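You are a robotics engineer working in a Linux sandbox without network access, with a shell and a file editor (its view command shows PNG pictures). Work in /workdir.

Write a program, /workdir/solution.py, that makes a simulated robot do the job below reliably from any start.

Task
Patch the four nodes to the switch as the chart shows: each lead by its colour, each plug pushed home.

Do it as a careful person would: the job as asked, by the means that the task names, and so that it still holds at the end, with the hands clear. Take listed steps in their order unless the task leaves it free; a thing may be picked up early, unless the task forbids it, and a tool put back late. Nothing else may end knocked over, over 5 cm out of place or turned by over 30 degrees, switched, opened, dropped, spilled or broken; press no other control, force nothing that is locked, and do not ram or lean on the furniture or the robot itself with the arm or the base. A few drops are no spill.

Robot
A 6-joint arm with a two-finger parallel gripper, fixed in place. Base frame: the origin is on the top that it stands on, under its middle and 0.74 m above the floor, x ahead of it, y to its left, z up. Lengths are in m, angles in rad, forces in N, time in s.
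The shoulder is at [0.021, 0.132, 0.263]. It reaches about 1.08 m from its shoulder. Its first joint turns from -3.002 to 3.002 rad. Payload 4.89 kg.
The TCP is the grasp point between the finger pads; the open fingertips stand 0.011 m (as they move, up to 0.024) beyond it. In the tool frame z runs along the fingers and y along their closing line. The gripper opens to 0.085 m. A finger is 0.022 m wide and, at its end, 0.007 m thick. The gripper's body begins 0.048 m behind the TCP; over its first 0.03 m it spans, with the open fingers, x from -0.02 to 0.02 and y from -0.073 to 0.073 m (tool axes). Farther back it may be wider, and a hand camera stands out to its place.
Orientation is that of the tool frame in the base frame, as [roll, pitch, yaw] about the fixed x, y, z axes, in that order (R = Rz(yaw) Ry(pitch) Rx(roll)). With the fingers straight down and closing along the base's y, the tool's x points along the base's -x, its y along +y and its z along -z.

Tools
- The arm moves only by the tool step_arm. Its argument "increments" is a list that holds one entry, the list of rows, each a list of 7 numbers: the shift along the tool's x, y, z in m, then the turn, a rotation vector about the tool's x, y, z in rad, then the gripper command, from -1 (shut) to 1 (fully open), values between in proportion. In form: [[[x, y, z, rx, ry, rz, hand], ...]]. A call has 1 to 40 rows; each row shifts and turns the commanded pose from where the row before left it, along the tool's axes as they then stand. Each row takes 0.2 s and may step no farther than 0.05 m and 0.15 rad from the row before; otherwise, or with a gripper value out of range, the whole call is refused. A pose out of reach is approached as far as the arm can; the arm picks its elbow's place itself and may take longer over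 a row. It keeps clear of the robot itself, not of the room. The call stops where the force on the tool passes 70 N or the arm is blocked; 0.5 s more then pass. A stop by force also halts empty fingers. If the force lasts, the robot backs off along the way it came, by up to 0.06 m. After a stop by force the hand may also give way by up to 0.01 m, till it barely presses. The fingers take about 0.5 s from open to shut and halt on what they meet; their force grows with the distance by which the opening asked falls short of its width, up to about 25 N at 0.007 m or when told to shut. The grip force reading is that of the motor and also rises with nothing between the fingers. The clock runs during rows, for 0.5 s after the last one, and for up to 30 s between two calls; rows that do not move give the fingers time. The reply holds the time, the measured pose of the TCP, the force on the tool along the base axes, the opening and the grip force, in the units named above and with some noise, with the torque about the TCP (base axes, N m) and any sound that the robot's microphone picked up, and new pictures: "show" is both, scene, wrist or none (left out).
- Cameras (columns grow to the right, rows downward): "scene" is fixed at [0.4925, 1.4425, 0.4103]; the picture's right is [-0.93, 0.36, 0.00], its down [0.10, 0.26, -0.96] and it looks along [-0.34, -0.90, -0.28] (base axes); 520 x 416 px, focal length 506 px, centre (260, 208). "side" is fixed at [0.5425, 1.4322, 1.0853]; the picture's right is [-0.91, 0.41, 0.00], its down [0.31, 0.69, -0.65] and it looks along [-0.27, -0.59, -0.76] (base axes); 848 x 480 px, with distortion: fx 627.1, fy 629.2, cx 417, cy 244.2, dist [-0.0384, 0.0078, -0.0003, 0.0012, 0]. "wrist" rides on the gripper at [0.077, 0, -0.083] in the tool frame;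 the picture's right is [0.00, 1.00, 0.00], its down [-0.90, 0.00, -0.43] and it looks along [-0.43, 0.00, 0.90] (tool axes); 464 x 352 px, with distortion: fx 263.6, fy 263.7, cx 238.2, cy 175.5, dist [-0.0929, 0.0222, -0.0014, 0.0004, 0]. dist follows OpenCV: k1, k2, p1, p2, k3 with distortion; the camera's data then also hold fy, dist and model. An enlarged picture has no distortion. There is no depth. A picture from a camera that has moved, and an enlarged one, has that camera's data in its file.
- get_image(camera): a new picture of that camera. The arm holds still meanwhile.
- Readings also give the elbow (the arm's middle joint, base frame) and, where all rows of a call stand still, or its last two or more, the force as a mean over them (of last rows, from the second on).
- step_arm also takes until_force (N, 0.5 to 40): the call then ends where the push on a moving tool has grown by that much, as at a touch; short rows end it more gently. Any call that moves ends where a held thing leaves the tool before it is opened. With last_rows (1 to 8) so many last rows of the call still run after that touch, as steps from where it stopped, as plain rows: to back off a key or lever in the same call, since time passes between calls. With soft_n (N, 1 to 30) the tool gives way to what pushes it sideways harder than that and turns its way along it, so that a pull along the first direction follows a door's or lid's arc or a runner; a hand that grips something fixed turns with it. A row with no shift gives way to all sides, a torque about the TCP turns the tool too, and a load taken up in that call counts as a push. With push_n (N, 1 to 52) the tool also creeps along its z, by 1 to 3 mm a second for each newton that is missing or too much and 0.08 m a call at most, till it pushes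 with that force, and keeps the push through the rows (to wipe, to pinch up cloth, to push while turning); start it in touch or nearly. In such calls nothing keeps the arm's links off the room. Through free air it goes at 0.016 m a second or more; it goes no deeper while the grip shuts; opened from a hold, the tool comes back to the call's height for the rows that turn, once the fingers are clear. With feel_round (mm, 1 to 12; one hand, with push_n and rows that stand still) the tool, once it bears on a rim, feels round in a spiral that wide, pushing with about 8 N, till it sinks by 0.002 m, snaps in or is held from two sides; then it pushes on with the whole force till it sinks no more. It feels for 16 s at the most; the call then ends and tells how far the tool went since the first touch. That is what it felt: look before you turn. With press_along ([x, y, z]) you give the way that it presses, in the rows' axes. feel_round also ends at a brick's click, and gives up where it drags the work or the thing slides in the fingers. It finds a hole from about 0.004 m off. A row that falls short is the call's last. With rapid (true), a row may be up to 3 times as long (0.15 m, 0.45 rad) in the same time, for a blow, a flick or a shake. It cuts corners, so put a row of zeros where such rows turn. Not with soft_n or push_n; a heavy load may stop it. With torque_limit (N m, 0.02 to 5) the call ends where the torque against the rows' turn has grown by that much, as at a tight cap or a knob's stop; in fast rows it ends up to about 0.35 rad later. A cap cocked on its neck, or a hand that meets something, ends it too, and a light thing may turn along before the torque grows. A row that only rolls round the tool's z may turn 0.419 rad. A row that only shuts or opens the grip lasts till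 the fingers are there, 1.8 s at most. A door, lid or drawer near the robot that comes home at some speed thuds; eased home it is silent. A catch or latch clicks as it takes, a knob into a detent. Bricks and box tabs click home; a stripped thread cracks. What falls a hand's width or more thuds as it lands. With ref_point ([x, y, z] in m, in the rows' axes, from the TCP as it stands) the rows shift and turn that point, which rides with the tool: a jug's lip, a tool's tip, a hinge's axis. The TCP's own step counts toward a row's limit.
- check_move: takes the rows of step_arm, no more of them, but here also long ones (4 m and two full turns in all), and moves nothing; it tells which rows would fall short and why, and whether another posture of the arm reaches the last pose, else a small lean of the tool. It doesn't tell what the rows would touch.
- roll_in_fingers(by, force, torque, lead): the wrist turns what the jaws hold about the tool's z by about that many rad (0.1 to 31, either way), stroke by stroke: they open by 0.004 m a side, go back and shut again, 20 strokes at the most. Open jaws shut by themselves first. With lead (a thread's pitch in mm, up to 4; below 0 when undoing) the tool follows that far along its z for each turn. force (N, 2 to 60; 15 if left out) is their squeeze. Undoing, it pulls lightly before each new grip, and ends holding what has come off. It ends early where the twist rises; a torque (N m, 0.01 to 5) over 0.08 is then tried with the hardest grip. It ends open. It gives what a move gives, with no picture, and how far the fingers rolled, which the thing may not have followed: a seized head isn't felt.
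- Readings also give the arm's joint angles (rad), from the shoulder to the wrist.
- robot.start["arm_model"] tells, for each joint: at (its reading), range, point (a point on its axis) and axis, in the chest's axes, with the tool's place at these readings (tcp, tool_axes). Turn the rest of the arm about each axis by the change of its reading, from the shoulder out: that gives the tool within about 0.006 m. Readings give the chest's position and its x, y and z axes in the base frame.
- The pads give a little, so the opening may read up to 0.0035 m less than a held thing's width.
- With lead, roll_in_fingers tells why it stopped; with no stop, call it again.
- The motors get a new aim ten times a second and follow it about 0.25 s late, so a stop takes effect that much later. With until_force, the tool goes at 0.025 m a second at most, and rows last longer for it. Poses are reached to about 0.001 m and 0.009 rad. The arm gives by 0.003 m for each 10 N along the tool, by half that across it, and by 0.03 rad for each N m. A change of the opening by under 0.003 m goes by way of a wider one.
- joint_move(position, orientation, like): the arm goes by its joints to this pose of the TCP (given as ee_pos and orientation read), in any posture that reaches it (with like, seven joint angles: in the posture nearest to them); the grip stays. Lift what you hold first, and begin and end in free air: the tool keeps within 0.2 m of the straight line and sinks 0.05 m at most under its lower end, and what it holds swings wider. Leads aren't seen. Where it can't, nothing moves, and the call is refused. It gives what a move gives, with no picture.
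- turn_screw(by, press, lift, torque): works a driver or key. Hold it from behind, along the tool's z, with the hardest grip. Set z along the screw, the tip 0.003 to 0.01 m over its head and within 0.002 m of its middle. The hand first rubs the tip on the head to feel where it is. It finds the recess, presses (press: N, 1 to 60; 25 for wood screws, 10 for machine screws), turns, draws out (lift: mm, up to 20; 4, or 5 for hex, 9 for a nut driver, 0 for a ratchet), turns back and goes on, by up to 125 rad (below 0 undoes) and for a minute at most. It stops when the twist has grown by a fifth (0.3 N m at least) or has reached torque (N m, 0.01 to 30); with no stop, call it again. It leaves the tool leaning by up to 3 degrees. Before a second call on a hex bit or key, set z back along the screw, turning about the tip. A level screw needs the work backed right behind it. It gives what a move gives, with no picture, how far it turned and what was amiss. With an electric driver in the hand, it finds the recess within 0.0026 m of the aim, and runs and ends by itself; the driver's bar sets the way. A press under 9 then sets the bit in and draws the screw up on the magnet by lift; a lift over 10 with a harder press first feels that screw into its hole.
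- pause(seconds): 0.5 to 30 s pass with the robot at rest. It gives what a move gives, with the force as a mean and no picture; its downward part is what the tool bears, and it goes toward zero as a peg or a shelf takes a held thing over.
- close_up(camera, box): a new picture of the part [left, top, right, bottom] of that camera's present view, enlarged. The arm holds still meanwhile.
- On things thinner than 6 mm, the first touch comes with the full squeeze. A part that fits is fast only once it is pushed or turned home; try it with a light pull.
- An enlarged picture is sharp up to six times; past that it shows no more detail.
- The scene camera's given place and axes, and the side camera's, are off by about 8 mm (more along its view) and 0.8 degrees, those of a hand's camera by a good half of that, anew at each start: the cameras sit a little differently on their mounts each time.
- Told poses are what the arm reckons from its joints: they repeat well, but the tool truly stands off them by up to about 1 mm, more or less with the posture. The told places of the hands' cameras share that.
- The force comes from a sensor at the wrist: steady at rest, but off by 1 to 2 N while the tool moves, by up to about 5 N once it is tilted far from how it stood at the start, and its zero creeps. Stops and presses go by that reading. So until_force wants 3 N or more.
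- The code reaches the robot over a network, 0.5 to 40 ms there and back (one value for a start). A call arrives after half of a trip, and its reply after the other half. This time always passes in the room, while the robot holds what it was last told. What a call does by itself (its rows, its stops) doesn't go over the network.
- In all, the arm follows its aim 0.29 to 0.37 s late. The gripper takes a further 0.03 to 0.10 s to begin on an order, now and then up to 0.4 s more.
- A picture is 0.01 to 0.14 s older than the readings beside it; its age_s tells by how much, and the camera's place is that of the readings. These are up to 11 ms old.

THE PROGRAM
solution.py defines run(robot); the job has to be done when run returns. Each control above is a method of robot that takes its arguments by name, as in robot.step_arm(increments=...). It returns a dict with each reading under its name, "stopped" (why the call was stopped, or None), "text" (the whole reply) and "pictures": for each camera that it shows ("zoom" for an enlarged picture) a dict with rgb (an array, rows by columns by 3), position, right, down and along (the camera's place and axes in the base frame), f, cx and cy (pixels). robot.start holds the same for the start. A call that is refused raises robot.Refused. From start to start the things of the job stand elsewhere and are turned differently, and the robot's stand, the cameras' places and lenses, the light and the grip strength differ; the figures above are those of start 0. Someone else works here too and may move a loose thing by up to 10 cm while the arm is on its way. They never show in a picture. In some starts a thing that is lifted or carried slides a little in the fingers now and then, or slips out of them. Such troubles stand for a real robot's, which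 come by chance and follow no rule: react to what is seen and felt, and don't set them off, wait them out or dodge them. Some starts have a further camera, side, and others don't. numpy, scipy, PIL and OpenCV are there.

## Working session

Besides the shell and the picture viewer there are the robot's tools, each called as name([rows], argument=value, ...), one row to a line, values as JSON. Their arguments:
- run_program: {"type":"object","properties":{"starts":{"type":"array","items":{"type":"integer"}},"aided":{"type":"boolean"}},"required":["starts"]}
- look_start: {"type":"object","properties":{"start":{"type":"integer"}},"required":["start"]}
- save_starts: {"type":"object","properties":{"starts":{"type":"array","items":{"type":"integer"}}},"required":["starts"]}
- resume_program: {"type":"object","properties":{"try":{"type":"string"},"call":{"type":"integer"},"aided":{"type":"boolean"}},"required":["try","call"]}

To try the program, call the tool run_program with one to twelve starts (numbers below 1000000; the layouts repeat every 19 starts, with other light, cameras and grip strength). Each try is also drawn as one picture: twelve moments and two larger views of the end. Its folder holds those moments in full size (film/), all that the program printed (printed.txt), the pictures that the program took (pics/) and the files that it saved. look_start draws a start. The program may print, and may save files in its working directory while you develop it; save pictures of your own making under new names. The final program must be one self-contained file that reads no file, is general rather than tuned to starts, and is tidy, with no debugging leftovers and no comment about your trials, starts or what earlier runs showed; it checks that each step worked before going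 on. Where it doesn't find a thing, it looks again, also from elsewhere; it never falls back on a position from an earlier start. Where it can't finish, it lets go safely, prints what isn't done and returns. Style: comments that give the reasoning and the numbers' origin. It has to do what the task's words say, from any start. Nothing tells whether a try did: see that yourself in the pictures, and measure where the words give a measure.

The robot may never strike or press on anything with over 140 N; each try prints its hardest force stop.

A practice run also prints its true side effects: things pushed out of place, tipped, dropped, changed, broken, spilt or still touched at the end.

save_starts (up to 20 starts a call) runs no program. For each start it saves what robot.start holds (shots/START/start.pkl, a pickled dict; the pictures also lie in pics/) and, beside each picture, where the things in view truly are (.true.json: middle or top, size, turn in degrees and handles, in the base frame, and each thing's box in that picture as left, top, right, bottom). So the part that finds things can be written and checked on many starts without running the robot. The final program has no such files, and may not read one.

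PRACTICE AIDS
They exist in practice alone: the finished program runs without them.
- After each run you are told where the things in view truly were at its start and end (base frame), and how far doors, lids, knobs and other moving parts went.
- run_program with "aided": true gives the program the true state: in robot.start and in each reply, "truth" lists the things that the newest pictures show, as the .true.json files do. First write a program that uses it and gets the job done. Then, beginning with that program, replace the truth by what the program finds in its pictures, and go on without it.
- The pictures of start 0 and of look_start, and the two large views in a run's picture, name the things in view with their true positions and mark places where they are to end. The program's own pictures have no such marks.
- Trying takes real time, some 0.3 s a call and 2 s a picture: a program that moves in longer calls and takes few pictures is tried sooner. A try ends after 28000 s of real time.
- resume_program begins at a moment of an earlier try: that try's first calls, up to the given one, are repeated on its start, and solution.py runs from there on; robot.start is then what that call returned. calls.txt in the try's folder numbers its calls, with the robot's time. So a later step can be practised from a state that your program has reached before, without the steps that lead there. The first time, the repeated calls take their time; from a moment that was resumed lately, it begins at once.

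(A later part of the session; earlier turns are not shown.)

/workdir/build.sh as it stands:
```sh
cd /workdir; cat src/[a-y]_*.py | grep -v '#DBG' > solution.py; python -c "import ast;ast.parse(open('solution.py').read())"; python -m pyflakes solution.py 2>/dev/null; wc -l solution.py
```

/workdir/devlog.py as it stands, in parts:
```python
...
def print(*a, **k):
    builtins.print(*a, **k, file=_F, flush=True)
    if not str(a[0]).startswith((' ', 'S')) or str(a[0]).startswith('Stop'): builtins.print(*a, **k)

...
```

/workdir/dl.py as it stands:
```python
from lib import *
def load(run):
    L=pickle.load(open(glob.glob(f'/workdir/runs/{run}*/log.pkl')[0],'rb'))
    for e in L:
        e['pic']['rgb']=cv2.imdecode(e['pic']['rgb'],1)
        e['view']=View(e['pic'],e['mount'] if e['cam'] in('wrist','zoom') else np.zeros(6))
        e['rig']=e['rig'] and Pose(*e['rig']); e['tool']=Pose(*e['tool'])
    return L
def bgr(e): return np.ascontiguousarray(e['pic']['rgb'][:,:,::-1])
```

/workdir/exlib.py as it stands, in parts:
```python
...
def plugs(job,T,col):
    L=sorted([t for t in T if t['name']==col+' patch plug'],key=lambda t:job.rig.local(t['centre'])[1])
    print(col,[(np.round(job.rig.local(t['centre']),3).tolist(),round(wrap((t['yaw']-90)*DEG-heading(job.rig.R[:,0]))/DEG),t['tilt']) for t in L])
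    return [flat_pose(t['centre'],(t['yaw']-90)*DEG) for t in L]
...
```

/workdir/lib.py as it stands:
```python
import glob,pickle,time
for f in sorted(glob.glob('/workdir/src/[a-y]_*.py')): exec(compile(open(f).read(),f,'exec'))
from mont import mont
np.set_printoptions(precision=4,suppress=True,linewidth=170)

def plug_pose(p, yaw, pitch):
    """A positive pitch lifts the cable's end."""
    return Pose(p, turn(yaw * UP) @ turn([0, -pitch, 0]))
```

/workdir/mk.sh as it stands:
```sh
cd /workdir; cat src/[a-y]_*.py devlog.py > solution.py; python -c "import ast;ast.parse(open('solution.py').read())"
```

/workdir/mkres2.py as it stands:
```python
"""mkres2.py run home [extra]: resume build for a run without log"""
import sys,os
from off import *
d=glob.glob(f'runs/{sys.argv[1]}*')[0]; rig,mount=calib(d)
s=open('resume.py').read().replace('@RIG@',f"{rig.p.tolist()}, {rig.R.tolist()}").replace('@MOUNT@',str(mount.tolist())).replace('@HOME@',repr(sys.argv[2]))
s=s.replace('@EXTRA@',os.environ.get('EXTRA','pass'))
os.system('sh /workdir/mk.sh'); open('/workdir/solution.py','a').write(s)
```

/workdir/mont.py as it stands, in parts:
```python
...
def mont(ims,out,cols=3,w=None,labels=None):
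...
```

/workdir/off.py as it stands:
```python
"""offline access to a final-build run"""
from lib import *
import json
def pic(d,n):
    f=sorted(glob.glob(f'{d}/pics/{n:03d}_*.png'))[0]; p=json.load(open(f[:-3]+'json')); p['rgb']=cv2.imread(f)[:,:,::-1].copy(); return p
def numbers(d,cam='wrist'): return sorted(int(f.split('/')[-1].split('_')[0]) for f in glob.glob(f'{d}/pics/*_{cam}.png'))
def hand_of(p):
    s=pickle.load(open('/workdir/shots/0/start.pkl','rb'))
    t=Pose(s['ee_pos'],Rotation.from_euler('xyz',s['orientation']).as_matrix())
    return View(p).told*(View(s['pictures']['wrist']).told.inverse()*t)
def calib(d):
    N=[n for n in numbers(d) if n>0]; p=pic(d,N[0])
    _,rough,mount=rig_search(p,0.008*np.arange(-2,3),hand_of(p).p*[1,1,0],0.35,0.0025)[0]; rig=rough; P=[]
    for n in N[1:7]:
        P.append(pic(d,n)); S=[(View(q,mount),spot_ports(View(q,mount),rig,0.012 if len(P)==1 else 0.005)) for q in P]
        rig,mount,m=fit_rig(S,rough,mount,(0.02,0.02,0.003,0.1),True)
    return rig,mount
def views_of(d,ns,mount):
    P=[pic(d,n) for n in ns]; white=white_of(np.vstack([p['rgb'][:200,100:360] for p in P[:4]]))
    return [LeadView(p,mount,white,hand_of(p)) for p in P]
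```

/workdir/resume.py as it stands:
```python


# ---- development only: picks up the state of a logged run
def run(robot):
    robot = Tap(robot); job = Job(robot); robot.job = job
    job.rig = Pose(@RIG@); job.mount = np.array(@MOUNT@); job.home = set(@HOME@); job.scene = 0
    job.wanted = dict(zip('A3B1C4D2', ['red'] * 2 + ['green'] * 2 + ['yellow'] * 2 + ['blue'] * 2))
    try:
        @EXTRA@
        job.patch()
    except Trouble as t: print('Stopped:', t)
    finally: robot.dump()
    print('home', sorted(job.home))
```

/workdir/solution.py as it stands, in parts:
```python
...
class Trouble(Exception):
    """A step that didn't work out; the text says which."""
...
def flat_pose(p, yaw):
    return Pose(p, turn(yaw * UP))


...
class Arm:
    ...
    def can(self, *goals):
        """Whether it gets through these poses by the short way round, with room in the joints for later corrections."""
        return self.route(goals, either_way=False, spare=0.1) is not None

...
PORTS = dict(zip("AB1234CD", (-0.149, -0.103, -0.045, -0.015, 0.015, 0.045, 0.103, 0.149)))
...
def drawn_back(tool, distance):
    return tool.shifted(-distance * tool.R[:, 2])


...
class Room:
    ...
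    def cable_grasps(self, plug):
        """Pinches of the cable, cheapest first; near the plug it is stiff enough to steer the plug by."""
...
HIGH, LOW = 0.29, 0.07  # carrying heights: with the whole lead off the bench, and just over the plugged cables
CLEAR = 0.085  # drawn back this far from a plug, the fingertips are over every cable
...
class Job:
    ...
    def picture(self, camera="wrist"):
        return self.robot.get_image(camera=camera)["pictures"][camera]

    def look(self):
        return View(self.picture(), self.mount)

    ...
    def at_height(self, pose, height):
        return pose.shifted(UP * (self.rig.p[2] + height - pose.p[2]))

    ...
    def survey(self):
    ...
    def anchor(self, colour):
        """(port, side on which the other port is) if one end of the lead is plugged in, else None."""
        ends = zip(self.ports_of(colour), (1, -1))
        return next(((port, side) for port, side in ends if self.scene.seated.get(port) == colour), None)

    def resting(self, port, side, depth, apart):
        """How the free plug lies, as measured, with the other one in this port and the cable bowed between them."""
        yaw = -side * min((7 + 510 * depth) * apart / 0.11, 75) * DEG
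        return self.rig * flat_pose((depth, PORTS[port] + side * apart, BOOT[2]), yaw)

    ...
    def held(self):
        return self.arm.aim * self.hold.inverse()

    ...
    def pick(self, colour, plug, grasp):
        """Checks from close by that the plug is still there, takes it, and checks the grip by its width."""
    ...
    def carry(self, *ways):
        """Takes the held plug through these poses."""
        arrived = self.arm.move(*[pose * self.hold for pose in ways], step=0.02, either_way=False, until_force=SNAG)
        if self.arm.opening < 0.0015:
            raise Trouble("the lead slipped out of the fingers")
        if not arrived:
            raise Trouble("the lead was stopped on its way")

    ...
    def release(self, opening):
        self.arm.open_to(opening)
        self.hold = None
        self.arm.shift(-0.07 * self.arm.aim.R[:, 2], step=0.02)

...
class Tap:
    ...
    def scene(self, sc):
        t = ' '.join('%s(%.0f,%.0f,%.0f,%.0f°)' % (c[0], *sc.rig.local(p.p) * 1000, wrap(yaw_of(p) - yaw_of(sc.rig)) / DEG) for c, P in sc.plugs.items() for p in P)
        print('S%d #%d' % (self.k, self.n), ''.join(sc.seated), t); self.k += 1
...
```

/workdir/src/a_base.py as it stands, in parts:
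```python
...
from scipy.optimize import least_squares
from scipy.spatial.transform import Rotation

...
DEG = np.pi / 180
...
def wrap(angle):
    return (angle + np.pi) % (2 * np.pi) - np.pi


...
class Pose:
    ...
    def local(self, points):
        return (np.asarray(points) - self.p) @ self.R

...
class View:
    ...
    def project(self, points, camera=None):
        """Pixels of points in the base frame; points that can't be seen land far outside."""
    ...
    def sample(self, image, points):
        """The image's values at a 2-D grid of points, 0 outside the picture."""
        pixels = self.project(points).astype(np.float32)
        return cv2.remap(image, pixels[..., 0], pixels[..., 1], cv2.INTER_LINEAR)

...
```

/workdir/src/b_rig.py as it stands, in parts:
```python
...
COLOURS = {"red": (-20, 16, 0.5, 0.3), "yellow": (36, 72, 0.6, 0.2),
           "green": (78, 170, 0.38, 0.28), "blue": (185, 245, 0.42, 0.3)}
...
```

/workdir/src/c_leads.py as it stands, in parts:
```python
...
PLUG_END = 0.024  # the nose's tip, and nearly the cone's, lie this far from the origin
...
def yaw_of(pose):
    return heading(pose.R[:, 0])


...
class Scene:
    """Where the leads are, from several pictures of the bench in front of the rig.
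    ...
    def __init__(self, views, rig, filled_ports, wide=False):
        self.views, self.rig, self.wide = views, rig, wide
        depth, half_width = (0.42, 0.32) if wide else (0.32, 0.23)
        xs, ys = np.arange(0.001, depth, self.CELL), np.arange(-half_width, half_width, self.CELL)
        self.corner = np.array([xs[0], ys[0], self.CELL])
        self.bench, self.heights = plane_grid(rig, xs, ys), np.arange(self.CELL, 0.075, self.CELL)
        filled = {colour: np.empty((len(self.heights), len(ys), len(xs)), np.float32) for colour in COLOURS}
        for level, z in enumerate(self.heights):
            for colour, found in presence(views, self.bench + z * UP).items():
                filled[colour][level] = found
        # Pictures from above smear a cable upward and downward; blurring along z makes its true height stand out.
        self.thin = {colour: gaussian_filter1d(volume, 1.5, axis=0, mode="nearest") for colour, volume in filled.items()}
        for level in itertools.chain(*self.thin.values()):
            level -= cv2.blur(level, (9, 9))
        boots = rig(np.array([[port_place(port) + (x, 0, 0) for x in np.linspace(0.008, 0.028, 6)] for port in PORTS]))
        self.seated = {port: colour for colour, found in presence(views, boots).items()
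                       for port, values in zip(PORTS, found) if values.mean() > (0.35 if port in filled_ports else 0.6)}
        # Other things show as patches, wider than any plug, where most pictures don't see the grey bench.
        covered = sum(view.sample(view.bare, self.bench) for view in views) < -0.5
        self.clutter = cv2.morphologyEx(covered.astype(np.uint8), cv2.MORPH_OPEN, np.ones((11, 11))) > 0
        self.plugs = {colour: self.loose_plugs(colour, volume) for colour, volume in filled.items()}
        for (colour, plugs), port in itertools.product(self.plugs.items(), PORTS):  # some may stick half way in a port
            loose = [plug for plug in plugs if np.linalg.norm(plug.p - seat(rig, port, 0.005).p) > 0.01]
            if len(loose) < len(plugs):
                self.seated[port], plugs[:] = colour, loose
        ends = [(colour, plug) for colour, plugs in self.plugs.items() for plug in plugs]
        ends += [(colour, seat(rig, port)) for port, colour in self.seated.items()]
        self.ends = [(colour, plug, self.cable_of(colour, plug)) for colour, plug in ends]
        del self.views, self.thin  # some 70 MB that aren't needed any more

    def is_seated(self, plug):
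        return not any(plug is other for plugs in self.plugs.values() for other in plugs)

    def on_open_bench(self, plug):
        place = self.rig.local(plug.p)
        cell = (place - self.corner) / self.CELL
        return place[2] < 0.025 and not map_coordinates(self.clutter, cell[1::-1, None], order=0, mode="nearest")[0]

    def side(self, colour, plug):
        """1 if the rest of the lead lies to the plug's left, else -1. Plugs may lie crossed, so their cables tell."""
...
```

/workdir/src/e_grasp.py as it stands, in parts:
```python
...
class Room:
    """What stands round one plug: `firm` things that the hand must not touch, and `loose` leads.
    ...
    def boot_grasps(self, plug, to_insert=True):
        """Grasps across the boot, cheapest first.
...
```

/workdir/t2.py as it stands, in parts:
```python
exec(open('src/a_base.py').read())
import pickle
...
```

```bash
cd /workdir; cut -c1-230 runs/023_start203/details.txt; cat > sr.py <<'EOF'
"""sr.py run [station]: one survey picture per step, cropped"""
from dl import *
import sys
L=load(sys.argv[1]); i=int(sys.argv[2]) if len(sys.argv)>2 else 3
ims=[];lab=[]
for k in sorted({e['k'] for e in L}):
    E=[e for e in L if e['k']==k and e['tag']=='survey']
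    if len(E)>i and (len(sys.argv)<4 or str(k) in sys.argv[3].split(',')): ims.append(bgr(E[i])[:260]); lab.append(str(k))
mont(ims,'v/m.png',4,400,lab)
EOF
python sr.py 023
```

```text
S0 #8 A32 y(198,68,9,-37°) y(191,45,6,17°) g(143,-106,6,6°) g(146,-148,6,5°) b(137,-30,11,60°)
  above [-1.6 -0.1 -2.5] 1 5 0.249 False  gentle 0.0152  cost 0.7 grip 0.0136 [0.1 0.2 1.5]
the blue plug was on its side in the fingers; looking again
   [21 stop: stopped in row 8: the force on the tool changed by as much as was aske]
  skip 0.1 0.17 0.19
S1 #37 A32 y(198,68,10,-36°) y(191,45,6,17°) g(143,-106,6,6°) g(146,-148,6,5°) b(66,145,11,8°)
  above [-2.6  0.1 -1.9] -1 31 0.263 False  gentle 0.0149  cost 0.0 grip 0.0136 [ 0.2 -0.4  1.9]
  rig 4/ [-0.3 -0.2 -0.5 -0.2]  hover D [-8.3 -2.9 -6.5] -4.8 0.229 across 0.1
  push 14/0 13/4 12/6 12/9 feel 13/11 False [13.4  8.6  6.1] pull -0.2 4.6
the blue plug was on its side in the fingers; looking again
   [69 stop: stopped in row 8: the force on the tool changed by as much as was aske]
  skip 0.1 0.17 0.19
S2 #85 A32 y(198,68,10,-37°) y(191,45,6,17°) g(144,-106,6,6°) g(146,-148,6,5°) b(59,146,6,13°)
  lay blue [ 58.6 146.    6. ] [60. 65.  6.] -9.4 True
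   [89 stop: stopped in row 6: the force on the tool changed by as much as was aske]
the fingers met something beside the blue plug; looking again
  skip 0.1 0.17 0.19
S3 #105 A32 y(199,67,10,-37°) y(191,45,6,17°) g(143,-106,6,6°) g(146,-148,6,5°) b(59,83,18,44°)
  first green 1 [100. -80.  70.] 1:0 1:1 1:0 1:1 1:1 1:2 B:7 B:6 B:7 B:9 B:6 B:10
  above [-0.3  0.5  0. ] 0 1 0.021 True  gentle 0.0152  cost 0.0 grip 0.0144 [-0.2  0.8  1.1]
  heights [290, 290]  rig 14/ [-1.   0.3  0.   0.3]  hover 1 [-1.2 -2.1 -0.4] -2.4 0.017 across 0.5
  push 14/0 11/2 8/4 7/5 7/6 6/8 6/10 5/12 2/9 True [ 2.2  0.2 -0.4] pull -6.6 0.3
  skip 0.1 0.17 0.19
S4 #152 A312 y(199,68,9,-37°) y(191,45,6,17°) g(148,-177,6,79°) b(59,83,18,44°)
  lay green [ 148.3 -177.4    6. ] [  60. -185.    6.] 0.9 False
  above [1.1 1.7 0. ] 0 -1 0.039 True  gentle 0.0152  cost 0.9 grip 0.0144 [-0.3  0.5  1.1]
  heights [70, 70]  rig /B4/4CD/ [ 2.  -0.3  0.1 -0.3]  skip 0.1 0.17 0.19
S5 #179 A312 y(198,67,6,-36°) y(191,44,6,16°) g(72,-186,6,51°) b(59,83,18,43°)
  above [0.9 0.2 0. ] -1 0 0.02 True  gentle 0.0152  cost 0.0 grip 0.0144 [ 0.1 -0.1  1.2]
  rig /B [ 0.  -0.4  0.  -0.4]  hover B [-1.9 -2.3 -1.7] -3.0 0.014 across 0.2
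  push 14/0 11/0 9/3 6/4 5/5 4/7 4/8 3/11 1/10 -0/9 True [-0.4 -0.1 -0.3] pull -4.5 0.3
  skip 0.1 0.17 0.19
S6 #226 A3B12 y(198,67,10,-37°) y(191,44,6,17°) b(59,84,18,43°)
  first yellow 4 [100.  80.  70.] 4:6 4:13 4:6 4:12 4:6 4:13
  above [0.8 0.9 0.6] -3 -2 0.111 False   [232 stop: stopped in row 5: the force on the tool changed by as much as was aske]
  gentle 0.0149  cost 3.4 grip 0.0 [-0.6  0.8  1.7]
the fingers didn't close on the yellow lead as they should; looking again
  rig /4/4CD/ [-1.6  0.4  0.1  0.4]  skip 0.1 0.17 0.19
S7 #250 A3B12 y(188,46,6,20°) y(193,74,10,-31°) b(59,84,18,43°)
  lay yellow [192.7  74.2   9.8] [190.   67.5   6. ] 2.2 False
  above [-1.3 -0.2 -1.5] 1 -6 0.035 False  gentle 0.0149  cost 2.1 grip 0.0144 [-0.3 -0.5  1.2]
  heights [290, 265, 290]   [261 stop: stopped in row 5: the force on the tool changed by as much as was aske]
  skip 0.1 0.17 0.19
S8 #277 A3B12 y(191,65,6,-8°) y(184,111,6,6°) b(59,84,18,43°)
  first yellow C [130.  68.  70.] 4:3 4:9 4:3 4:9 4:3 4:10 C:7 C:6 C:3 C:5 C:2 C:2
  above [-0.  -0.8  0. ] 2 0 0.022 True  gentle 0.0144  cost 0.4 grip 0.0144 [-0.4  0.5  1.3]
  heights [190, 290, 290]  hover C [-2.6 -2.  -2.7] -2.4 0.018 across 0.1
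  push 15/0 11/2 9/4 7/4 6/4 6/6 5/8 4/11 4/12 2/12 0/11 True [ 0.1  0.3 -0.1] pull -7.3 0.3
  skip 0.1 0.17 0.19
S9 #327 A3CB12 y(156,-9,6,63°) b(59,88,14,49°)
  above [ 0.6 -0.7  0. ] 1 -5 0.071 True  gentle 0.0156  cost 1.1 grip 0.0144 [-0.3 -0.2  1.4]
  rig D/ [0.  0.8 0.2 0.8]  hover 4 [-4.9 -1.9 -4.4] 4.8 0.005 across 0.3
   [350 stop: stopped in row 2: it sank and bears again, or is held from two sides; ]
  push 14/-0 12/4 12/6 12/10 feel 7/3 7/9 7/13 7/15 6/17 False [ 6.  -0.8  3.2] pull -6.4 1.6
  rig 4D/ [-0.4 -0.2  0.1 -0.2]  hover 4 [-0.1 -0.5  0.8] 8.8 0.007 across 0.8
  push 14/1 12/5 11/5 10/5 8/5 7/6 7/8 6/10 6/12 3/11 2/10 True [ 1.9 -0.3  1. ] pull -5.6 0.3
  skip 0.1 0.17 0.19
S10 #398 A34CB12 b(60,87,15,47°)
  lay blue [60.2 86.9 14.9] [120.  95.   6.] 20.3 True
  cost 9.2 grip 0.0027 [-0.3  0.3  0.8]
  heights [70, 70]   [407 stop: stopped in row 6: the force on the tool changed by as much as was aske]
S11 #417 A34CB12 b(124,75,10,-2°)
  lay blue [123.9  75.1   9.7] [150. 125.   6.] 4.8 True
  cost 0.6 grip 0.0032 [-0.2  0.2  0.8]
  heights [70, 70]   [426 stop: stopped in row 5: the force on the tool changed by as much as was aske]
  skip 0.1 0.17 0.19
S12 #442 A34CB12 b(147,112,6,-60°)
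  lay blue [147.1 111.6   6. ] [90. 95.  6.] 13.2 True
  cost 0.8 grip 0.0032 [-0.2  0.2  0.7]
  heights [70, 70]   [451 stop: stopped in row 5: the force on the tool changed by as much as was aske]
  skip 0.1 0.17 0.19
S13 #467 A34CB12 
no free blue plug shows; looking again
  skip 0.1 0.17 0.19
S14 #481 A34CB12 
no free blue plug shows; looking again
  skip 0.1 0.17 0.19
S15 #495 A34CB12 
no free blue plug shows; looking again
Stopped: too many troubles (dev)
home ['1', '2', '3', '4', 'A', 'B', 'C']
```

View /workdir/v/m.png

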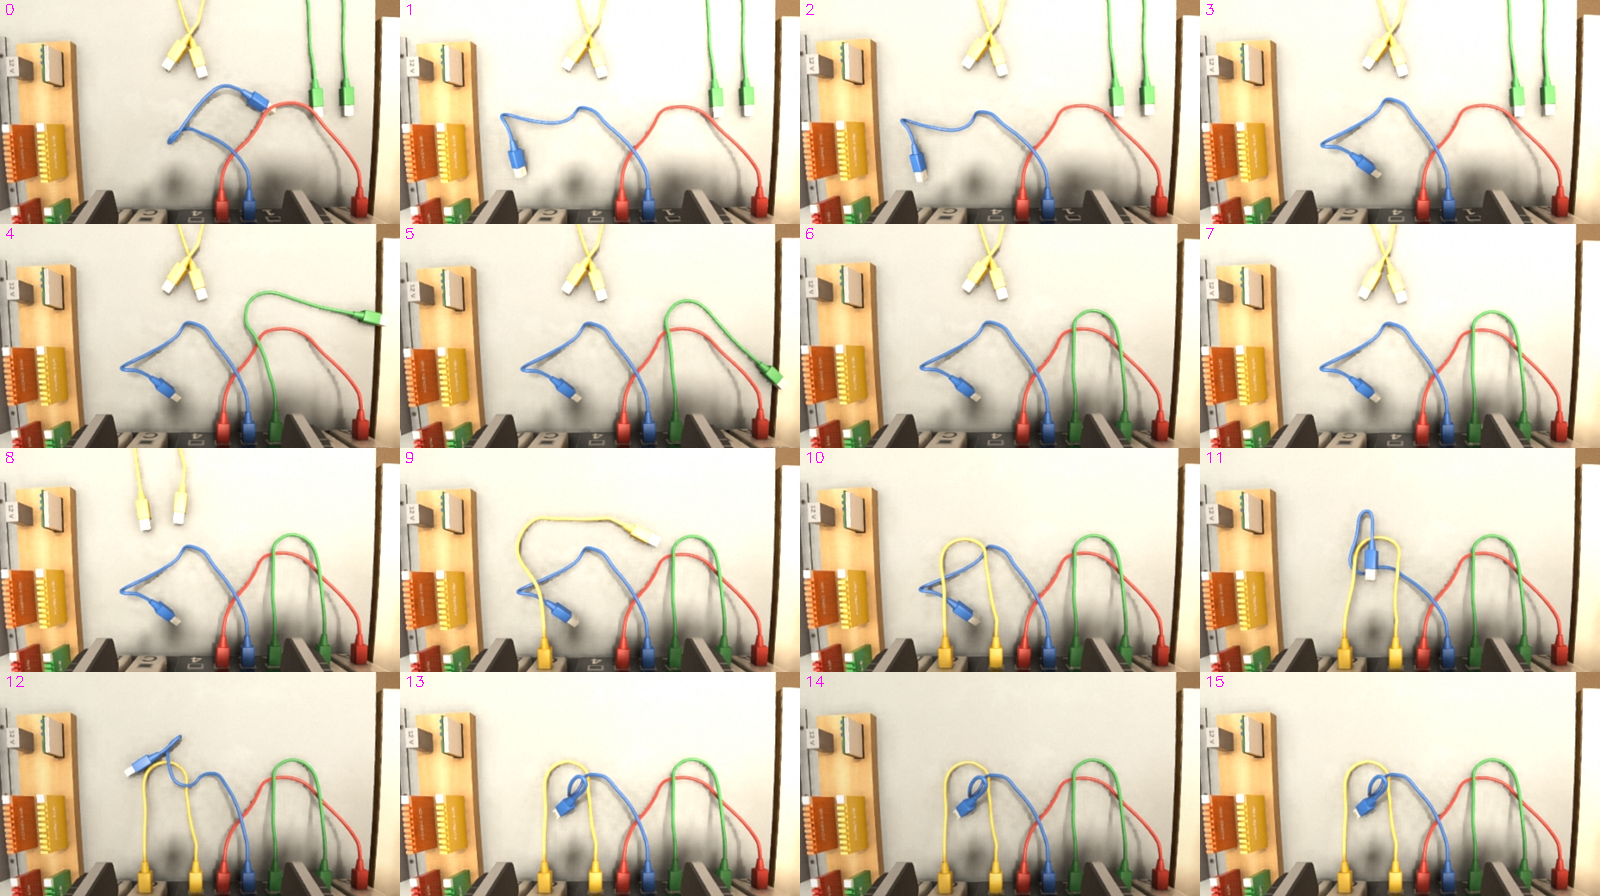

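```bash
cd /workdir; sh build.sh; cat > t18.py <<'EOF'
from off import *
import sys
d=glob.glob(f'runs/{sys.argv[1]}*')[0]; rig,mount=calib(d); top=int(sys.argv[2]); low=int(sys.argv[3]) if len(sys.argv)>3 else 20
N=[n for n in numbers(d) if low<n<top and np.linalg.norm(rig.local(hand_of(pic(d,n)).p)-(0.18,-0.03,0.19))<0.02]
N2=[n for n in numbers(d) if low<n<top and np.linalg.norm(rig.local(hand_of(pic(d,n)).p)-(0.06,0.04,0.19))<0.02]
N=sorted(N+N2)
mont([pic(d,n)['rgb'][:280,:,::-1].copy() for n in N],'v/m.png',4,400,[str(n) for n in N])
EOF
python t18.py 022_start203 262
```

```text
1551 solution.py
```

View /workdir/v/m.png

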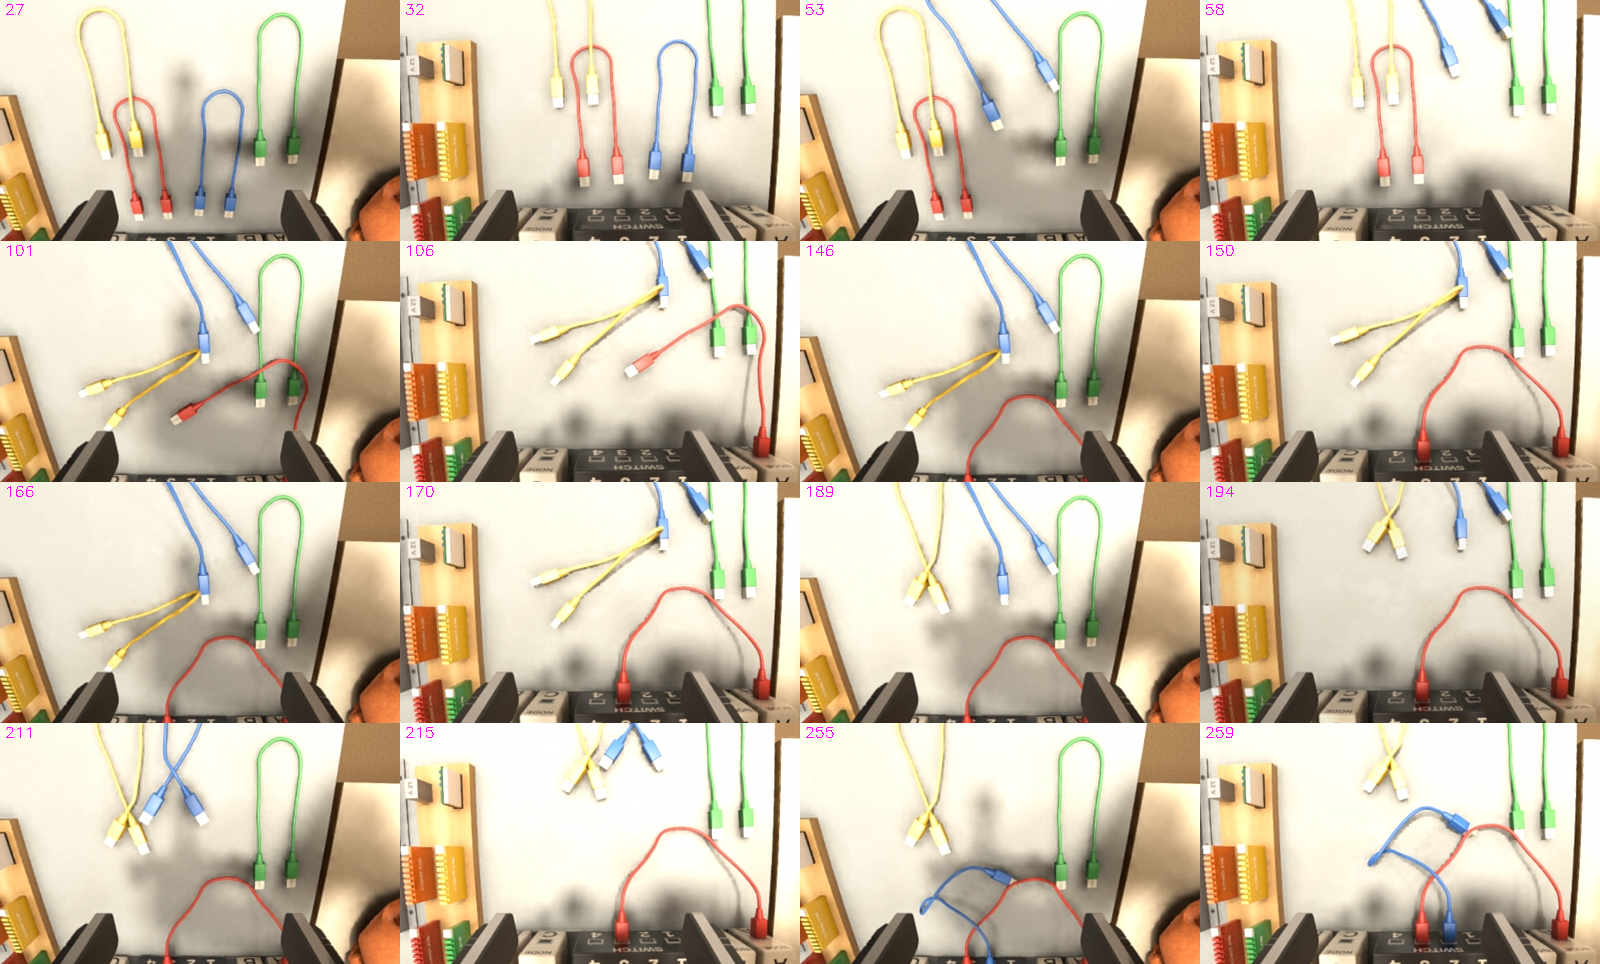

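```bash
cd /workdir; cat > t17.py <<'EOF'
from off import *
d='runs/022_start203'; rig,mount=calib(d); ims=[]
for ns in ([187,189,191,194],[209,211,213,215]):
    V=views_of(d,ns,mount); sc=Scene(V,rig,set('A3'))
    v=V[1]; im=cv2.resize(v.rgb[:,:,::-1],None,fx=2,fy=2,interpolation=cv2.INTER_CUBIC)
    for c,p,cab in sc.ends:
        if sc.is_seated(p): continue
        R=Room(sc,p)
        print(c,(rig.local(p.p)*1000).round(), round(wrap(yaw_of(p)-yaw_of(rig))/DEG), 'side',sc.side(c,p), len(cab), [round(float(g.cost),1) for g in R.boot_grasps(p)[:3]])
        for u in v.project(cab): cv2.circle(im,tuple((u*2+.5).astype(int)),2,(255,0,255) if p is sc.plugs[c][0] else (0,0,0),-1)
    ims.append(im[:450,100:800])
ims+= [pic(d,n)['rgb'][:,:,::-1].copy() for n in (219,220)]
mont(ims,'v/m.png',2,700,list('abcd'))
EOF
python t17.py
```

```text
yellow [198.  68.   6.] -34 side 1 23 [22.7, 23.3, 23.6]
yellow [191.  45.   6.] 17 side -1 24 [16.1, 16.6, 17.0]
green [ 143. -106.    6.] 5 side -1 37 [0.3, 0.3, 0.4]
green [ 146. -148.    6.] 5 side 1 37 [0.0, 0.3, 0.3]
blue [202. -35.   6.] 4 side -1 23 [0.0, 0.3, 0.3]
blue [236. -81.   6.] 35 side 1 18 [1.0, 1.1, 1.3]
yellow [191.  45.   6.] 17 side -1 24 [26.0, 26.5, 26.9]
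yellow [198.  68.   6.] -34 side 1 24 [22.1, 22.9, 23.0]
green [ 143. -106.    6.] 5 side -1 37 [0.3, 0.3, 0.4]
green [ 146. -148.    6.] 5 side 1 37 [0.0, 0.3, 0.3]
blue [225.  22.   6.] -34 side 1 18 [0.8, 1.3, 1.3]
blue [225. -24.   6.] 31 side -1 17 [0.0, 0.3, 0.3]
```

View /workdir/v/m.png

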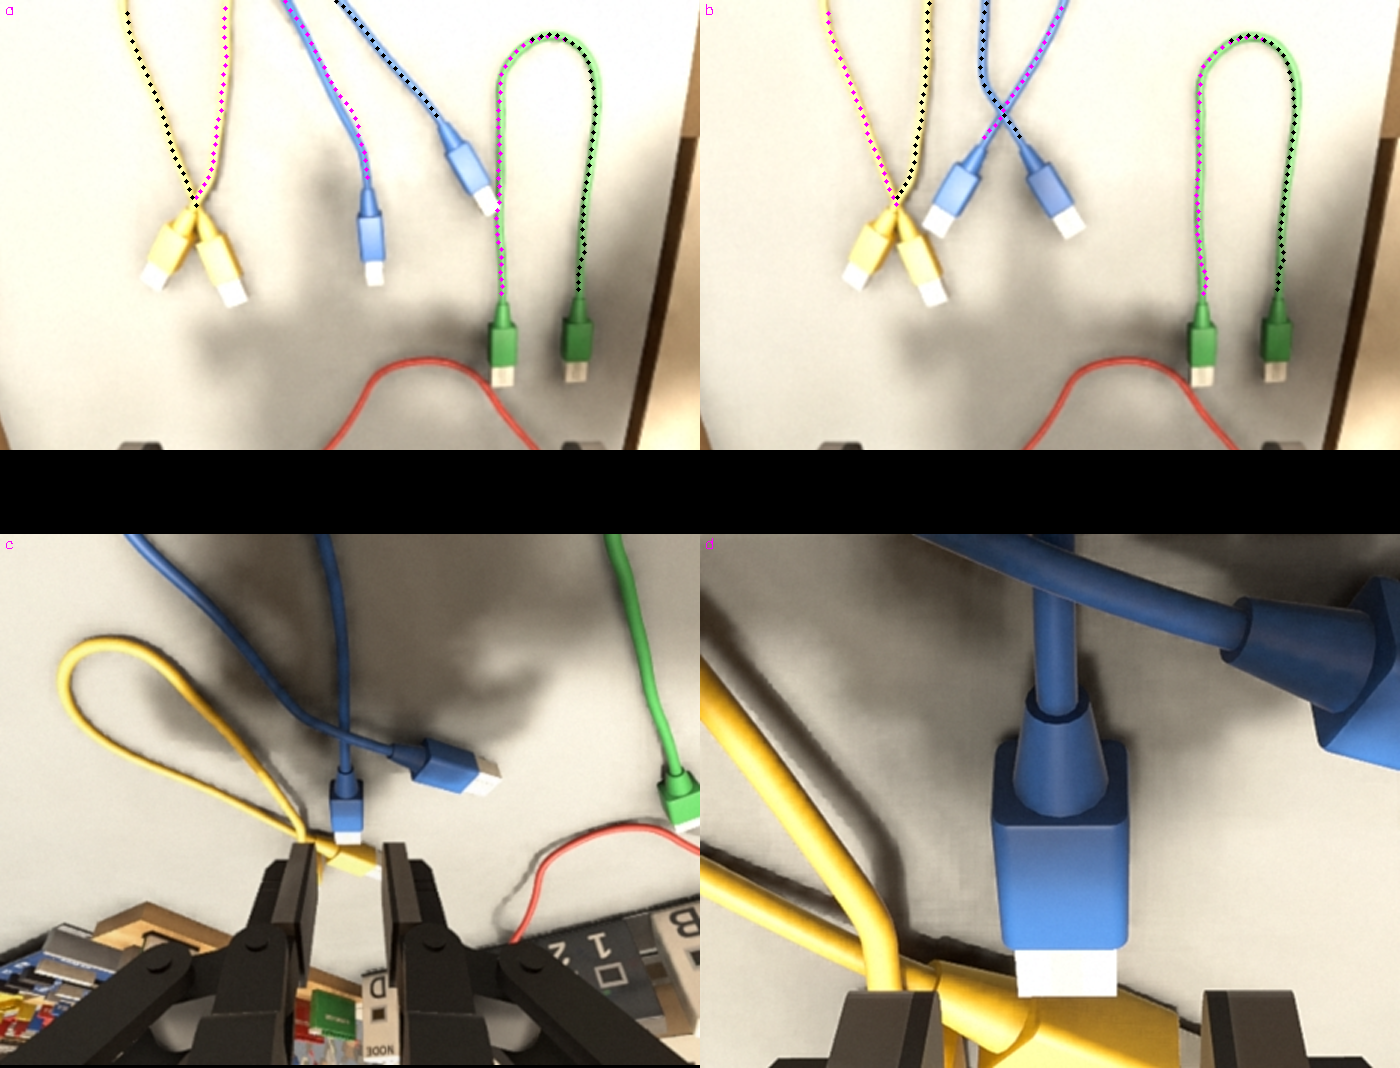

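```bash
cd /workdir; cat > exp1.py <<'EOF'

def experiment(job, colour='blue', reps=1, by_cable=False, height=0.03):
    for _ in range(reps):
        job.survey()
        plug = job.scene.plugs[colour][0]; room = Room(job.scene, plug); port, side = job.anchor(colour)
        grasps = room.cable_grasps(plug) if by_cable else room.boot_grasps(plug, to_insert=False)
        for slant in (20, 35, 50):
            far = job.rig * flat_pose((0.06, PORTS[port], height), side * slant * DEG) * flat_pose((0.24, 0, 0), np.pi - 0.4 * side * 0)
            far = job.rig * flat_pose((0.06, PORTS[port], height), side * slant * DEG) * flat_pose((0.235, 0, 0), -side * 165 * DEG)
            half = job.at_height(job.resting(port, side, 0.15, 0.11), LOW)
            for grasp in grasps[:60]:
                if job.arm.can(drawn_back(grasp.tool, CLEAR), grasp.tool, drawn_back(grasp.tool, 0.06), half * grasp.hold, job.at_height(far, LOW) * grasp.hold, far * grasp.hold): break
            else: grasp = None
            if grasp: break
        print('exp', slant, grasp and grasp.cost)
        try: job.pick(colour, plug, grasp)
        except Trouble as t: print(t)
        try: job.carry(job.at_height(job.held(), LOW), half, job.at_height(far, LOW), far)
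        except Trouble as t: print(t)
        print('force', job.arm.force, job.arm.opening); job.robot.tag = 'far'; job.picture('side'); job.look()
        job.release(0.035); job.picture('side')
    job.survey()
    raise Trouble('end')
EOF
EXTRA="job.roll_over=lambda *a: None; experiment(job, reps=2)" python mkres2.py 022_start203 A32; cat exp1.py >> solution.py
```

```text
(no output)
```

resume_program(try="022_start203", call=221, aided=true)

```text
start 203: the program ran to its end; ended at 600 s after 65 calls; force stops 0; side effects: none; picture: runs/024_start203/film.png
truly, at the start (base frame, m): red patch lead middle [0.245, 0.788, 0.003]; red patch plug middle [0.155, 0.76, 0.006], turned 93.0 degrees; red patch plug middle [0.152, 0.803, 0.006], turned 93.0 degrees; green patch lead middle [0.332, 0.618, 0.003]; green patch plug middle [0.242, 0.592, 0.006], turned 94.0 degrees; green patch plug middle [0.24, 0.635, 0.006], turned 94.0 degrees; yellow patch lead middle [0.344, 0.816, 0.003]; yellow patch plug middle [0.255, 0.79, 0.007], turned 92.0 degrees; yellow patch plug middle [0.252, 0.833, 0.006], turned 93.0 degrees; blue patch lead middle [0.249, 0.684, 0.003]; blue patch plug middle [0.156, 0.67, 0.006], turned 85.0 degrees; blue patch plug middle [0.16, 0.713, 0.006], turned 85.0 degrees; orange t-shirt middle [0.127, 0.393, 0.03], its own corners (two of the hem, then the upper outer ends) [[0.162, 0.382, 0.002], [0.152, 0.324, 0.002], [0.171, 0.361, 0.023], [0.092, 0.393, 0.001]], the middle of its top edge [0.093, 0.33, 0.002], 21% lying open; patch rig middle [0.048, 0.742, 0.04], turned 89.0 degrees
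truly, at the end (base frame, m): red patch lead middle [0.188, 0.675, 0.023]; red patch plug middle [0.108, 0.594, 0.042], turned 92.0 degrees; red patch plug middle [0.11, 0.757, 0.042], turned 89.0 degrees; green patch lead middle [0.332, 0.619, 0.003]; green patch plug middle [0.241, 0.593, 0.006], turned 94.0 degrees; green patch plug middle [0.239, 0.634, 0.006], turned 95.0 degrees; yellow patch lead middle [0.378, 0.796, 0.004]; yellow patch plug middle [0.297, 0.804, 0.007], turned 57.0 degrees; yellow patch plug middle [0.295, 0.773, 0.006], turned 121.0 degrees; blue patch lead middle [0.254, 0.755, 0.019]; blue patch plug middle [0.11, 0.727, 0.042], turned 90.0 degrees; blue patch plug middle [0.372, 0.799, 0.011], turned -35.0 degrees; orange t-shirt middle [0.127, 0.393, 0.03], its own corners (two of the hem, then the upper outer ends) [[0.162, 0.382, 0.002], [0.152, 0.324, 0.002], [0.171, 0.361, 0.023], [0.092, 0.393, 0.001]], the middle of its top edge [0.093, 0.33, 0.002], 21% lying open; patch rig middle [0.048, 0.742, 0.04], turned 89.0 degrees; patch chart middle [-0.082, 0.736, 0.13], turned 87.0 degrees; yellow node module middle [0.178, 0.955, 0.031], turned 90.0 degrees
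exp 20 0.6666666666666666
the blue plug didn't lie flat
force [ 0.  -0.5  1.1] 0.0128
exp 20 0.0
force [ 0.3 -0.5  1.6] 0.0149
Stopped: end
home ['2', '3', 'A']
```

```bash
cd /workdir; cut -c1-230 runs/024_start203/details.txt; cat > t20.py <<'EOF'
from dl import *
import sys
L=load(sys.argv[1]); ims=[];lab=[]
for k in sorted({e['k'] for e in L}):
    E=[e for e in L if e['k']==k and e['tag']=='survey']
    for e in [e for e in L if e['k']==k and e['tag']=='far']:
        if e['cam']=='side':
            c=e['view'].project(e['rig']((0.17,0.03,0.02))).astype(int); ims.append(cv2.resize(bgr(e)[max(0,c[1]-75):c[1]+75,max(0,c[0]-130):c[0]+130],None,fx=2,fy=2,interpolation=cv2.INTER_CUBIC)); lab.append('side')
    if len(E)>2: ims.append(bgr(E[2])[:290]); lab.append(str(k))
mont(ims,'v/m.png',4,400,lab)
EOF
python t20.py 024
```

```text
S0 #8 A32 y(198,68,10,-36°) y(191,45,6,17°) g(143,-106,6,6°) g(146,-148,6,5°) b(137,-30,11,60°)
exp 20 0.6666666666666666
  above [-1.5 -0.1 -2.5] 1 5 0.247 False  gentle 0.0152  cost 0.7 grip 0.0132 [-0.   0.2  1.5]
the blue plug didn't lie flat
force [ 0.  -0.5  1.1] 0.0128
  skip 0.1 0.17 0.19
S1 #37 A32 y(198,65,6,-34°) y(196,34,6,32°) g(143,-107,6,6°) g(146,-148,6,5°) b(268,60,12,-113°)
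exp 20 0.0
  above [-2.9 -2.  -1.3] 1 23 0.218 False  gentle 0.0152  cost 0.0 grip 0.0149 [ 0.1 -0.   1.3]
force [ 0.3 -0.5  1.6] 0.0149
  skip 0.1 0.17 0.19
S2 #65 A32 y(198,64,6,-32°) y(196,34,6,32°) g(143,-107,6,6°) g(146,-148,6,5°) b(272,60,11,-124°)
Stopped: end
home ['2', '3', 'A']
```

View /workdir/v/m.png

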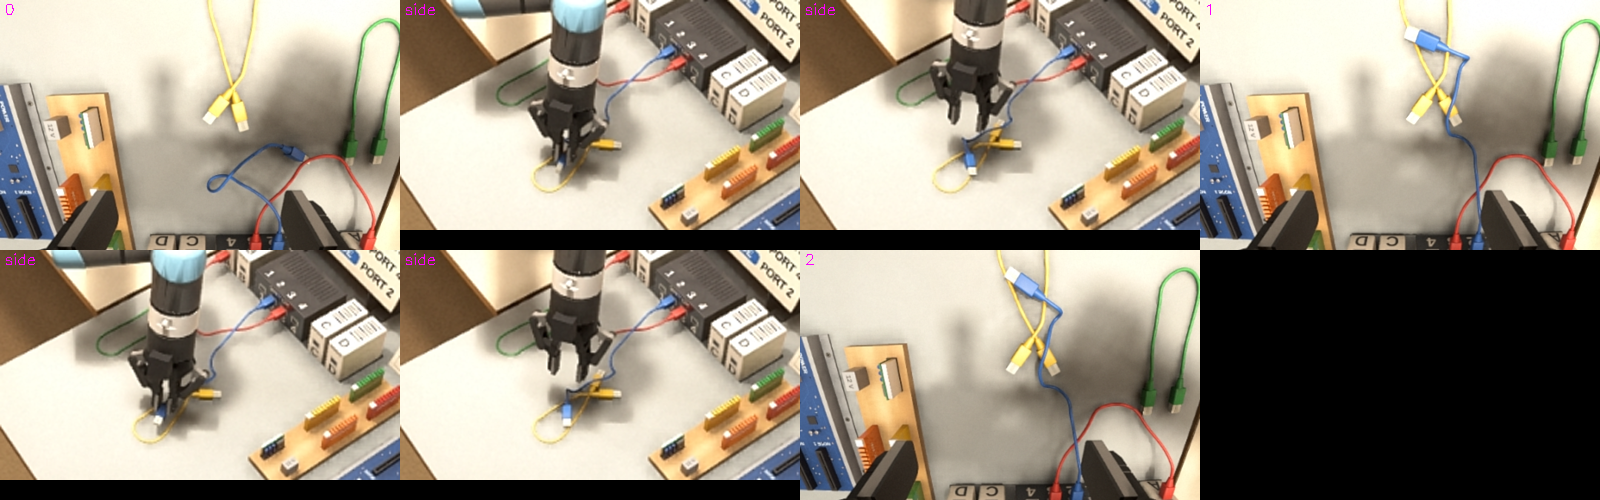

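```bash
cd /workdir; sh build.sh; cat t6.py | head -30; python - <<'EOF'
def sub(f,a,b):
    s=open(f).read(); assert s.count(a)==1,(f,a,s.count(a)); open(f,'w').write(s.replace(a,b))
C='src/c_leads.py'
sub(C,'''        del self.views, self.thin  # some 70 MB that aren't needed any more
''','''        self.piled = {(upper, lower) for upper, lower in itertools.permutations(COLOURS, 2) if self.lies_on(upper, lower)}
        del self.views, self.thin  # some 70 MB that aren't needed any more
''')
sub(C,'''    def on_open_bench(self, plug):''','''    def course(self, colour):
        """Points 1 mm apart along all that is known of this lead."""
        lines = [np.vstack([plug([(x, 0, 0) for x in np.arange(-0.008, PLUG_END + 0.001, 0.004)]), cable])
                 for c, plug, cable in self.ends if c == colour]
        return [np.linspace(line[:-1], line[1:], 4, endpoint=False, axis=1).reshape(-1, 3) for line in lines]

    def lies_on(self, upper, lower):
        """Whether the first lead hides the second somewhere where they cross."""
        for line, other in itertools.product(self.course(upper), self.course(lower)):
            apart = cdist(line[:, :2], other[:, :2])
            for i in np.flatnonzero(apart.min(1) < 0.001):
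                top = max(line[i], other[apart[i].argmin()], key=lambda point: point[2])
                covers = [np.mean([view.sample(view.cover[c], top[None, None]) for view in self.views]) for c in (upper, lower)]
                self.covers.append((upper, lower, self.rig.local(top), covers))  #DBG
                if covers[0] > covers[1] + 0.15:
                    return True
        return False
    covers = []  #DBG

    def crossed(self, colour):
        """Whether the lead's two legs lie across each other, short of its bend."""
        legs = [line[:130, :2] for line in self.course(colour)]
        return len(legs) == 2 and cdist(*legs).min() < 0.003

    def on_open_bench(self, plug):''')
sub('src/a_base.py','from scipy.spatial.transform','from scipy.spatial.distance import cdist\nfrom scipy.spatial.transform')
EOF
cat > t21.py <<'EOF'
from off import *
import os,sys
ims=[];lab=[]
for d in sorted(glob.glob('runs/022*')+glob.glob('runs/021*')):
    if '129' in d: continue
    rig,mount=calib(d); N=[n for n in numbers(d) if n>20][:]
    N=[n for n in N[:12] if abs(hand_of(pic(d,n)).p[2]-0.19)<0.004][:4]
    V=views_of(d,N,mount); Scene.covers.clear(); sc=Scene(V,rig,set())
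    print(d[5:],len(sc.ends),sc.piled,[c for c in COLOURS if sc.crossed(c)],flush=True)
    done=[]
    for u,l,p,c in Scene.covers:
        if any(np.linalg.norm(p[:2]-q[:2])<0.008 for q in done): continue
        done.append(p); v=min(V,key=lambda v:np.linalg.norm(v.project(rig(p))-(232,110)))
        x,y=v.project(rig(p)); im=cv2.getRectSubPix(np.ascontiguousarray(v.rgb[:,:,::-1]),(44,44),(float(x),float(y)))
        ims.append(cv2.resize(im,(160,160),interpolation=cv2.INTER_CUBIC)); lab.append(f'{d[-3:]} {u[0]}{c[0]:.1f} {l[0]}{c[1]:.1f}')
mont(ims,'v/m.png',10,160,lab)
EOF
python t21.py
```

```text
1551 solution.py
from t4 import *
import os,sys
def truths(S):
    T={}
    for e in S:
        for t in e['truth'] or []:
            if 'plug' in t['name']: T[(t['name'],)+tuple(np.round(t['centre'],2))]=t
    return list(T.values())
def check(S,name):
    V,w=leadviews(S); t0=time.time(); Scene.log=[]; sc=Scene(V,S[0]['rig']); dt=time.time()-t0
    T=truths(S); out=[]
    for c,P in sc.plugs.items():
        for p in P:
            t=min([t for t in T if t['name'].startswith(c)],key=lambda t:np.linalg.norm(t['centre']-p.p))
            (np.linalg.norm(p.p-t['centre'])>.003 or c=='yellow') and out.append('%s%s y%.0f p%.0f'%(c[0],np.round(p.R.T@(p.p-t['centre'])*1000,1).tolist(),wrap(yaw_of(p)-(t['yaw']-90)*DEG)/DEG,pitch_of(p)/DEG))
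    print(name,'%.1fs'%dt,{k:v[0] for k,v in sc.seated.items()},len(sc.ends),' '.join(out).replace(', ',' ')); print('    ',' '.join('%s%.2f/%.2f/%.2f'%(c[0],b,m,k) for c,b,m,k in Scene.log if c=='yellow' or m>.13))
    return sc
def top(sc):
    im=np.zeros((480,690,3),np.uint8)
    f=lambda P:np.stack([345-sc.rig.local(P)[...,1]*1500,479-sc.rig.local(P)[...,0]*1500],-1).astype(int)
    for q in f(sc.bench[sc.clutter]): cv2.circle(im,tuple(map(int,q)),2,(60,60,60),-1)
    for c,p,P in sc.ends:
        for x,q in zip(P,f(P)): cv2.circle(im,tuple(map(int,q)),2,tuple(float(k*min(1,.35+x[2]/.05)) for k in COL[c]),-1)
        for sh in (BOOT_SHAPE,NOSE_SHAPE): cv2.polylines(im,[cv2.convexHull(f(p(sh)).astype(np.int32))],True,COL[c])
    return im
if __name__=='__main__':
    ims=[]
    for run in sys.argv[1:]:
        r,k=run.split(':'); ims.append(top(check(surveys(r)[int(k)],run)))
    mont(ims,'v/m.png',3,620,sys.argv[1:])
021_start114 8 {('red', 'yellow')} []
021_start119 8 set() []
021_start123 8 set() []
021_start124 8 set() []
021_start126 8 {('green', 'blue')} []
021_start128 8 set() []
021_start130 8 set() []
021_start131 8 set() []
021_start132 8 set() []
022_start200 8 set() []
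022_start201 8 set() ['yellow']
022_start202 8 {('green', 'blue')} []
022_start203 8 {('yellow', 'red')} []
022_start204 8 set() []
022_start205 8 {('yellow', 'red'), ('blue', 'red')} []
022_start206 8 set() []
022_start207 8 set() []
022_start208 8 set() []
022_start209 8 {('red', 'yellow')} []
```

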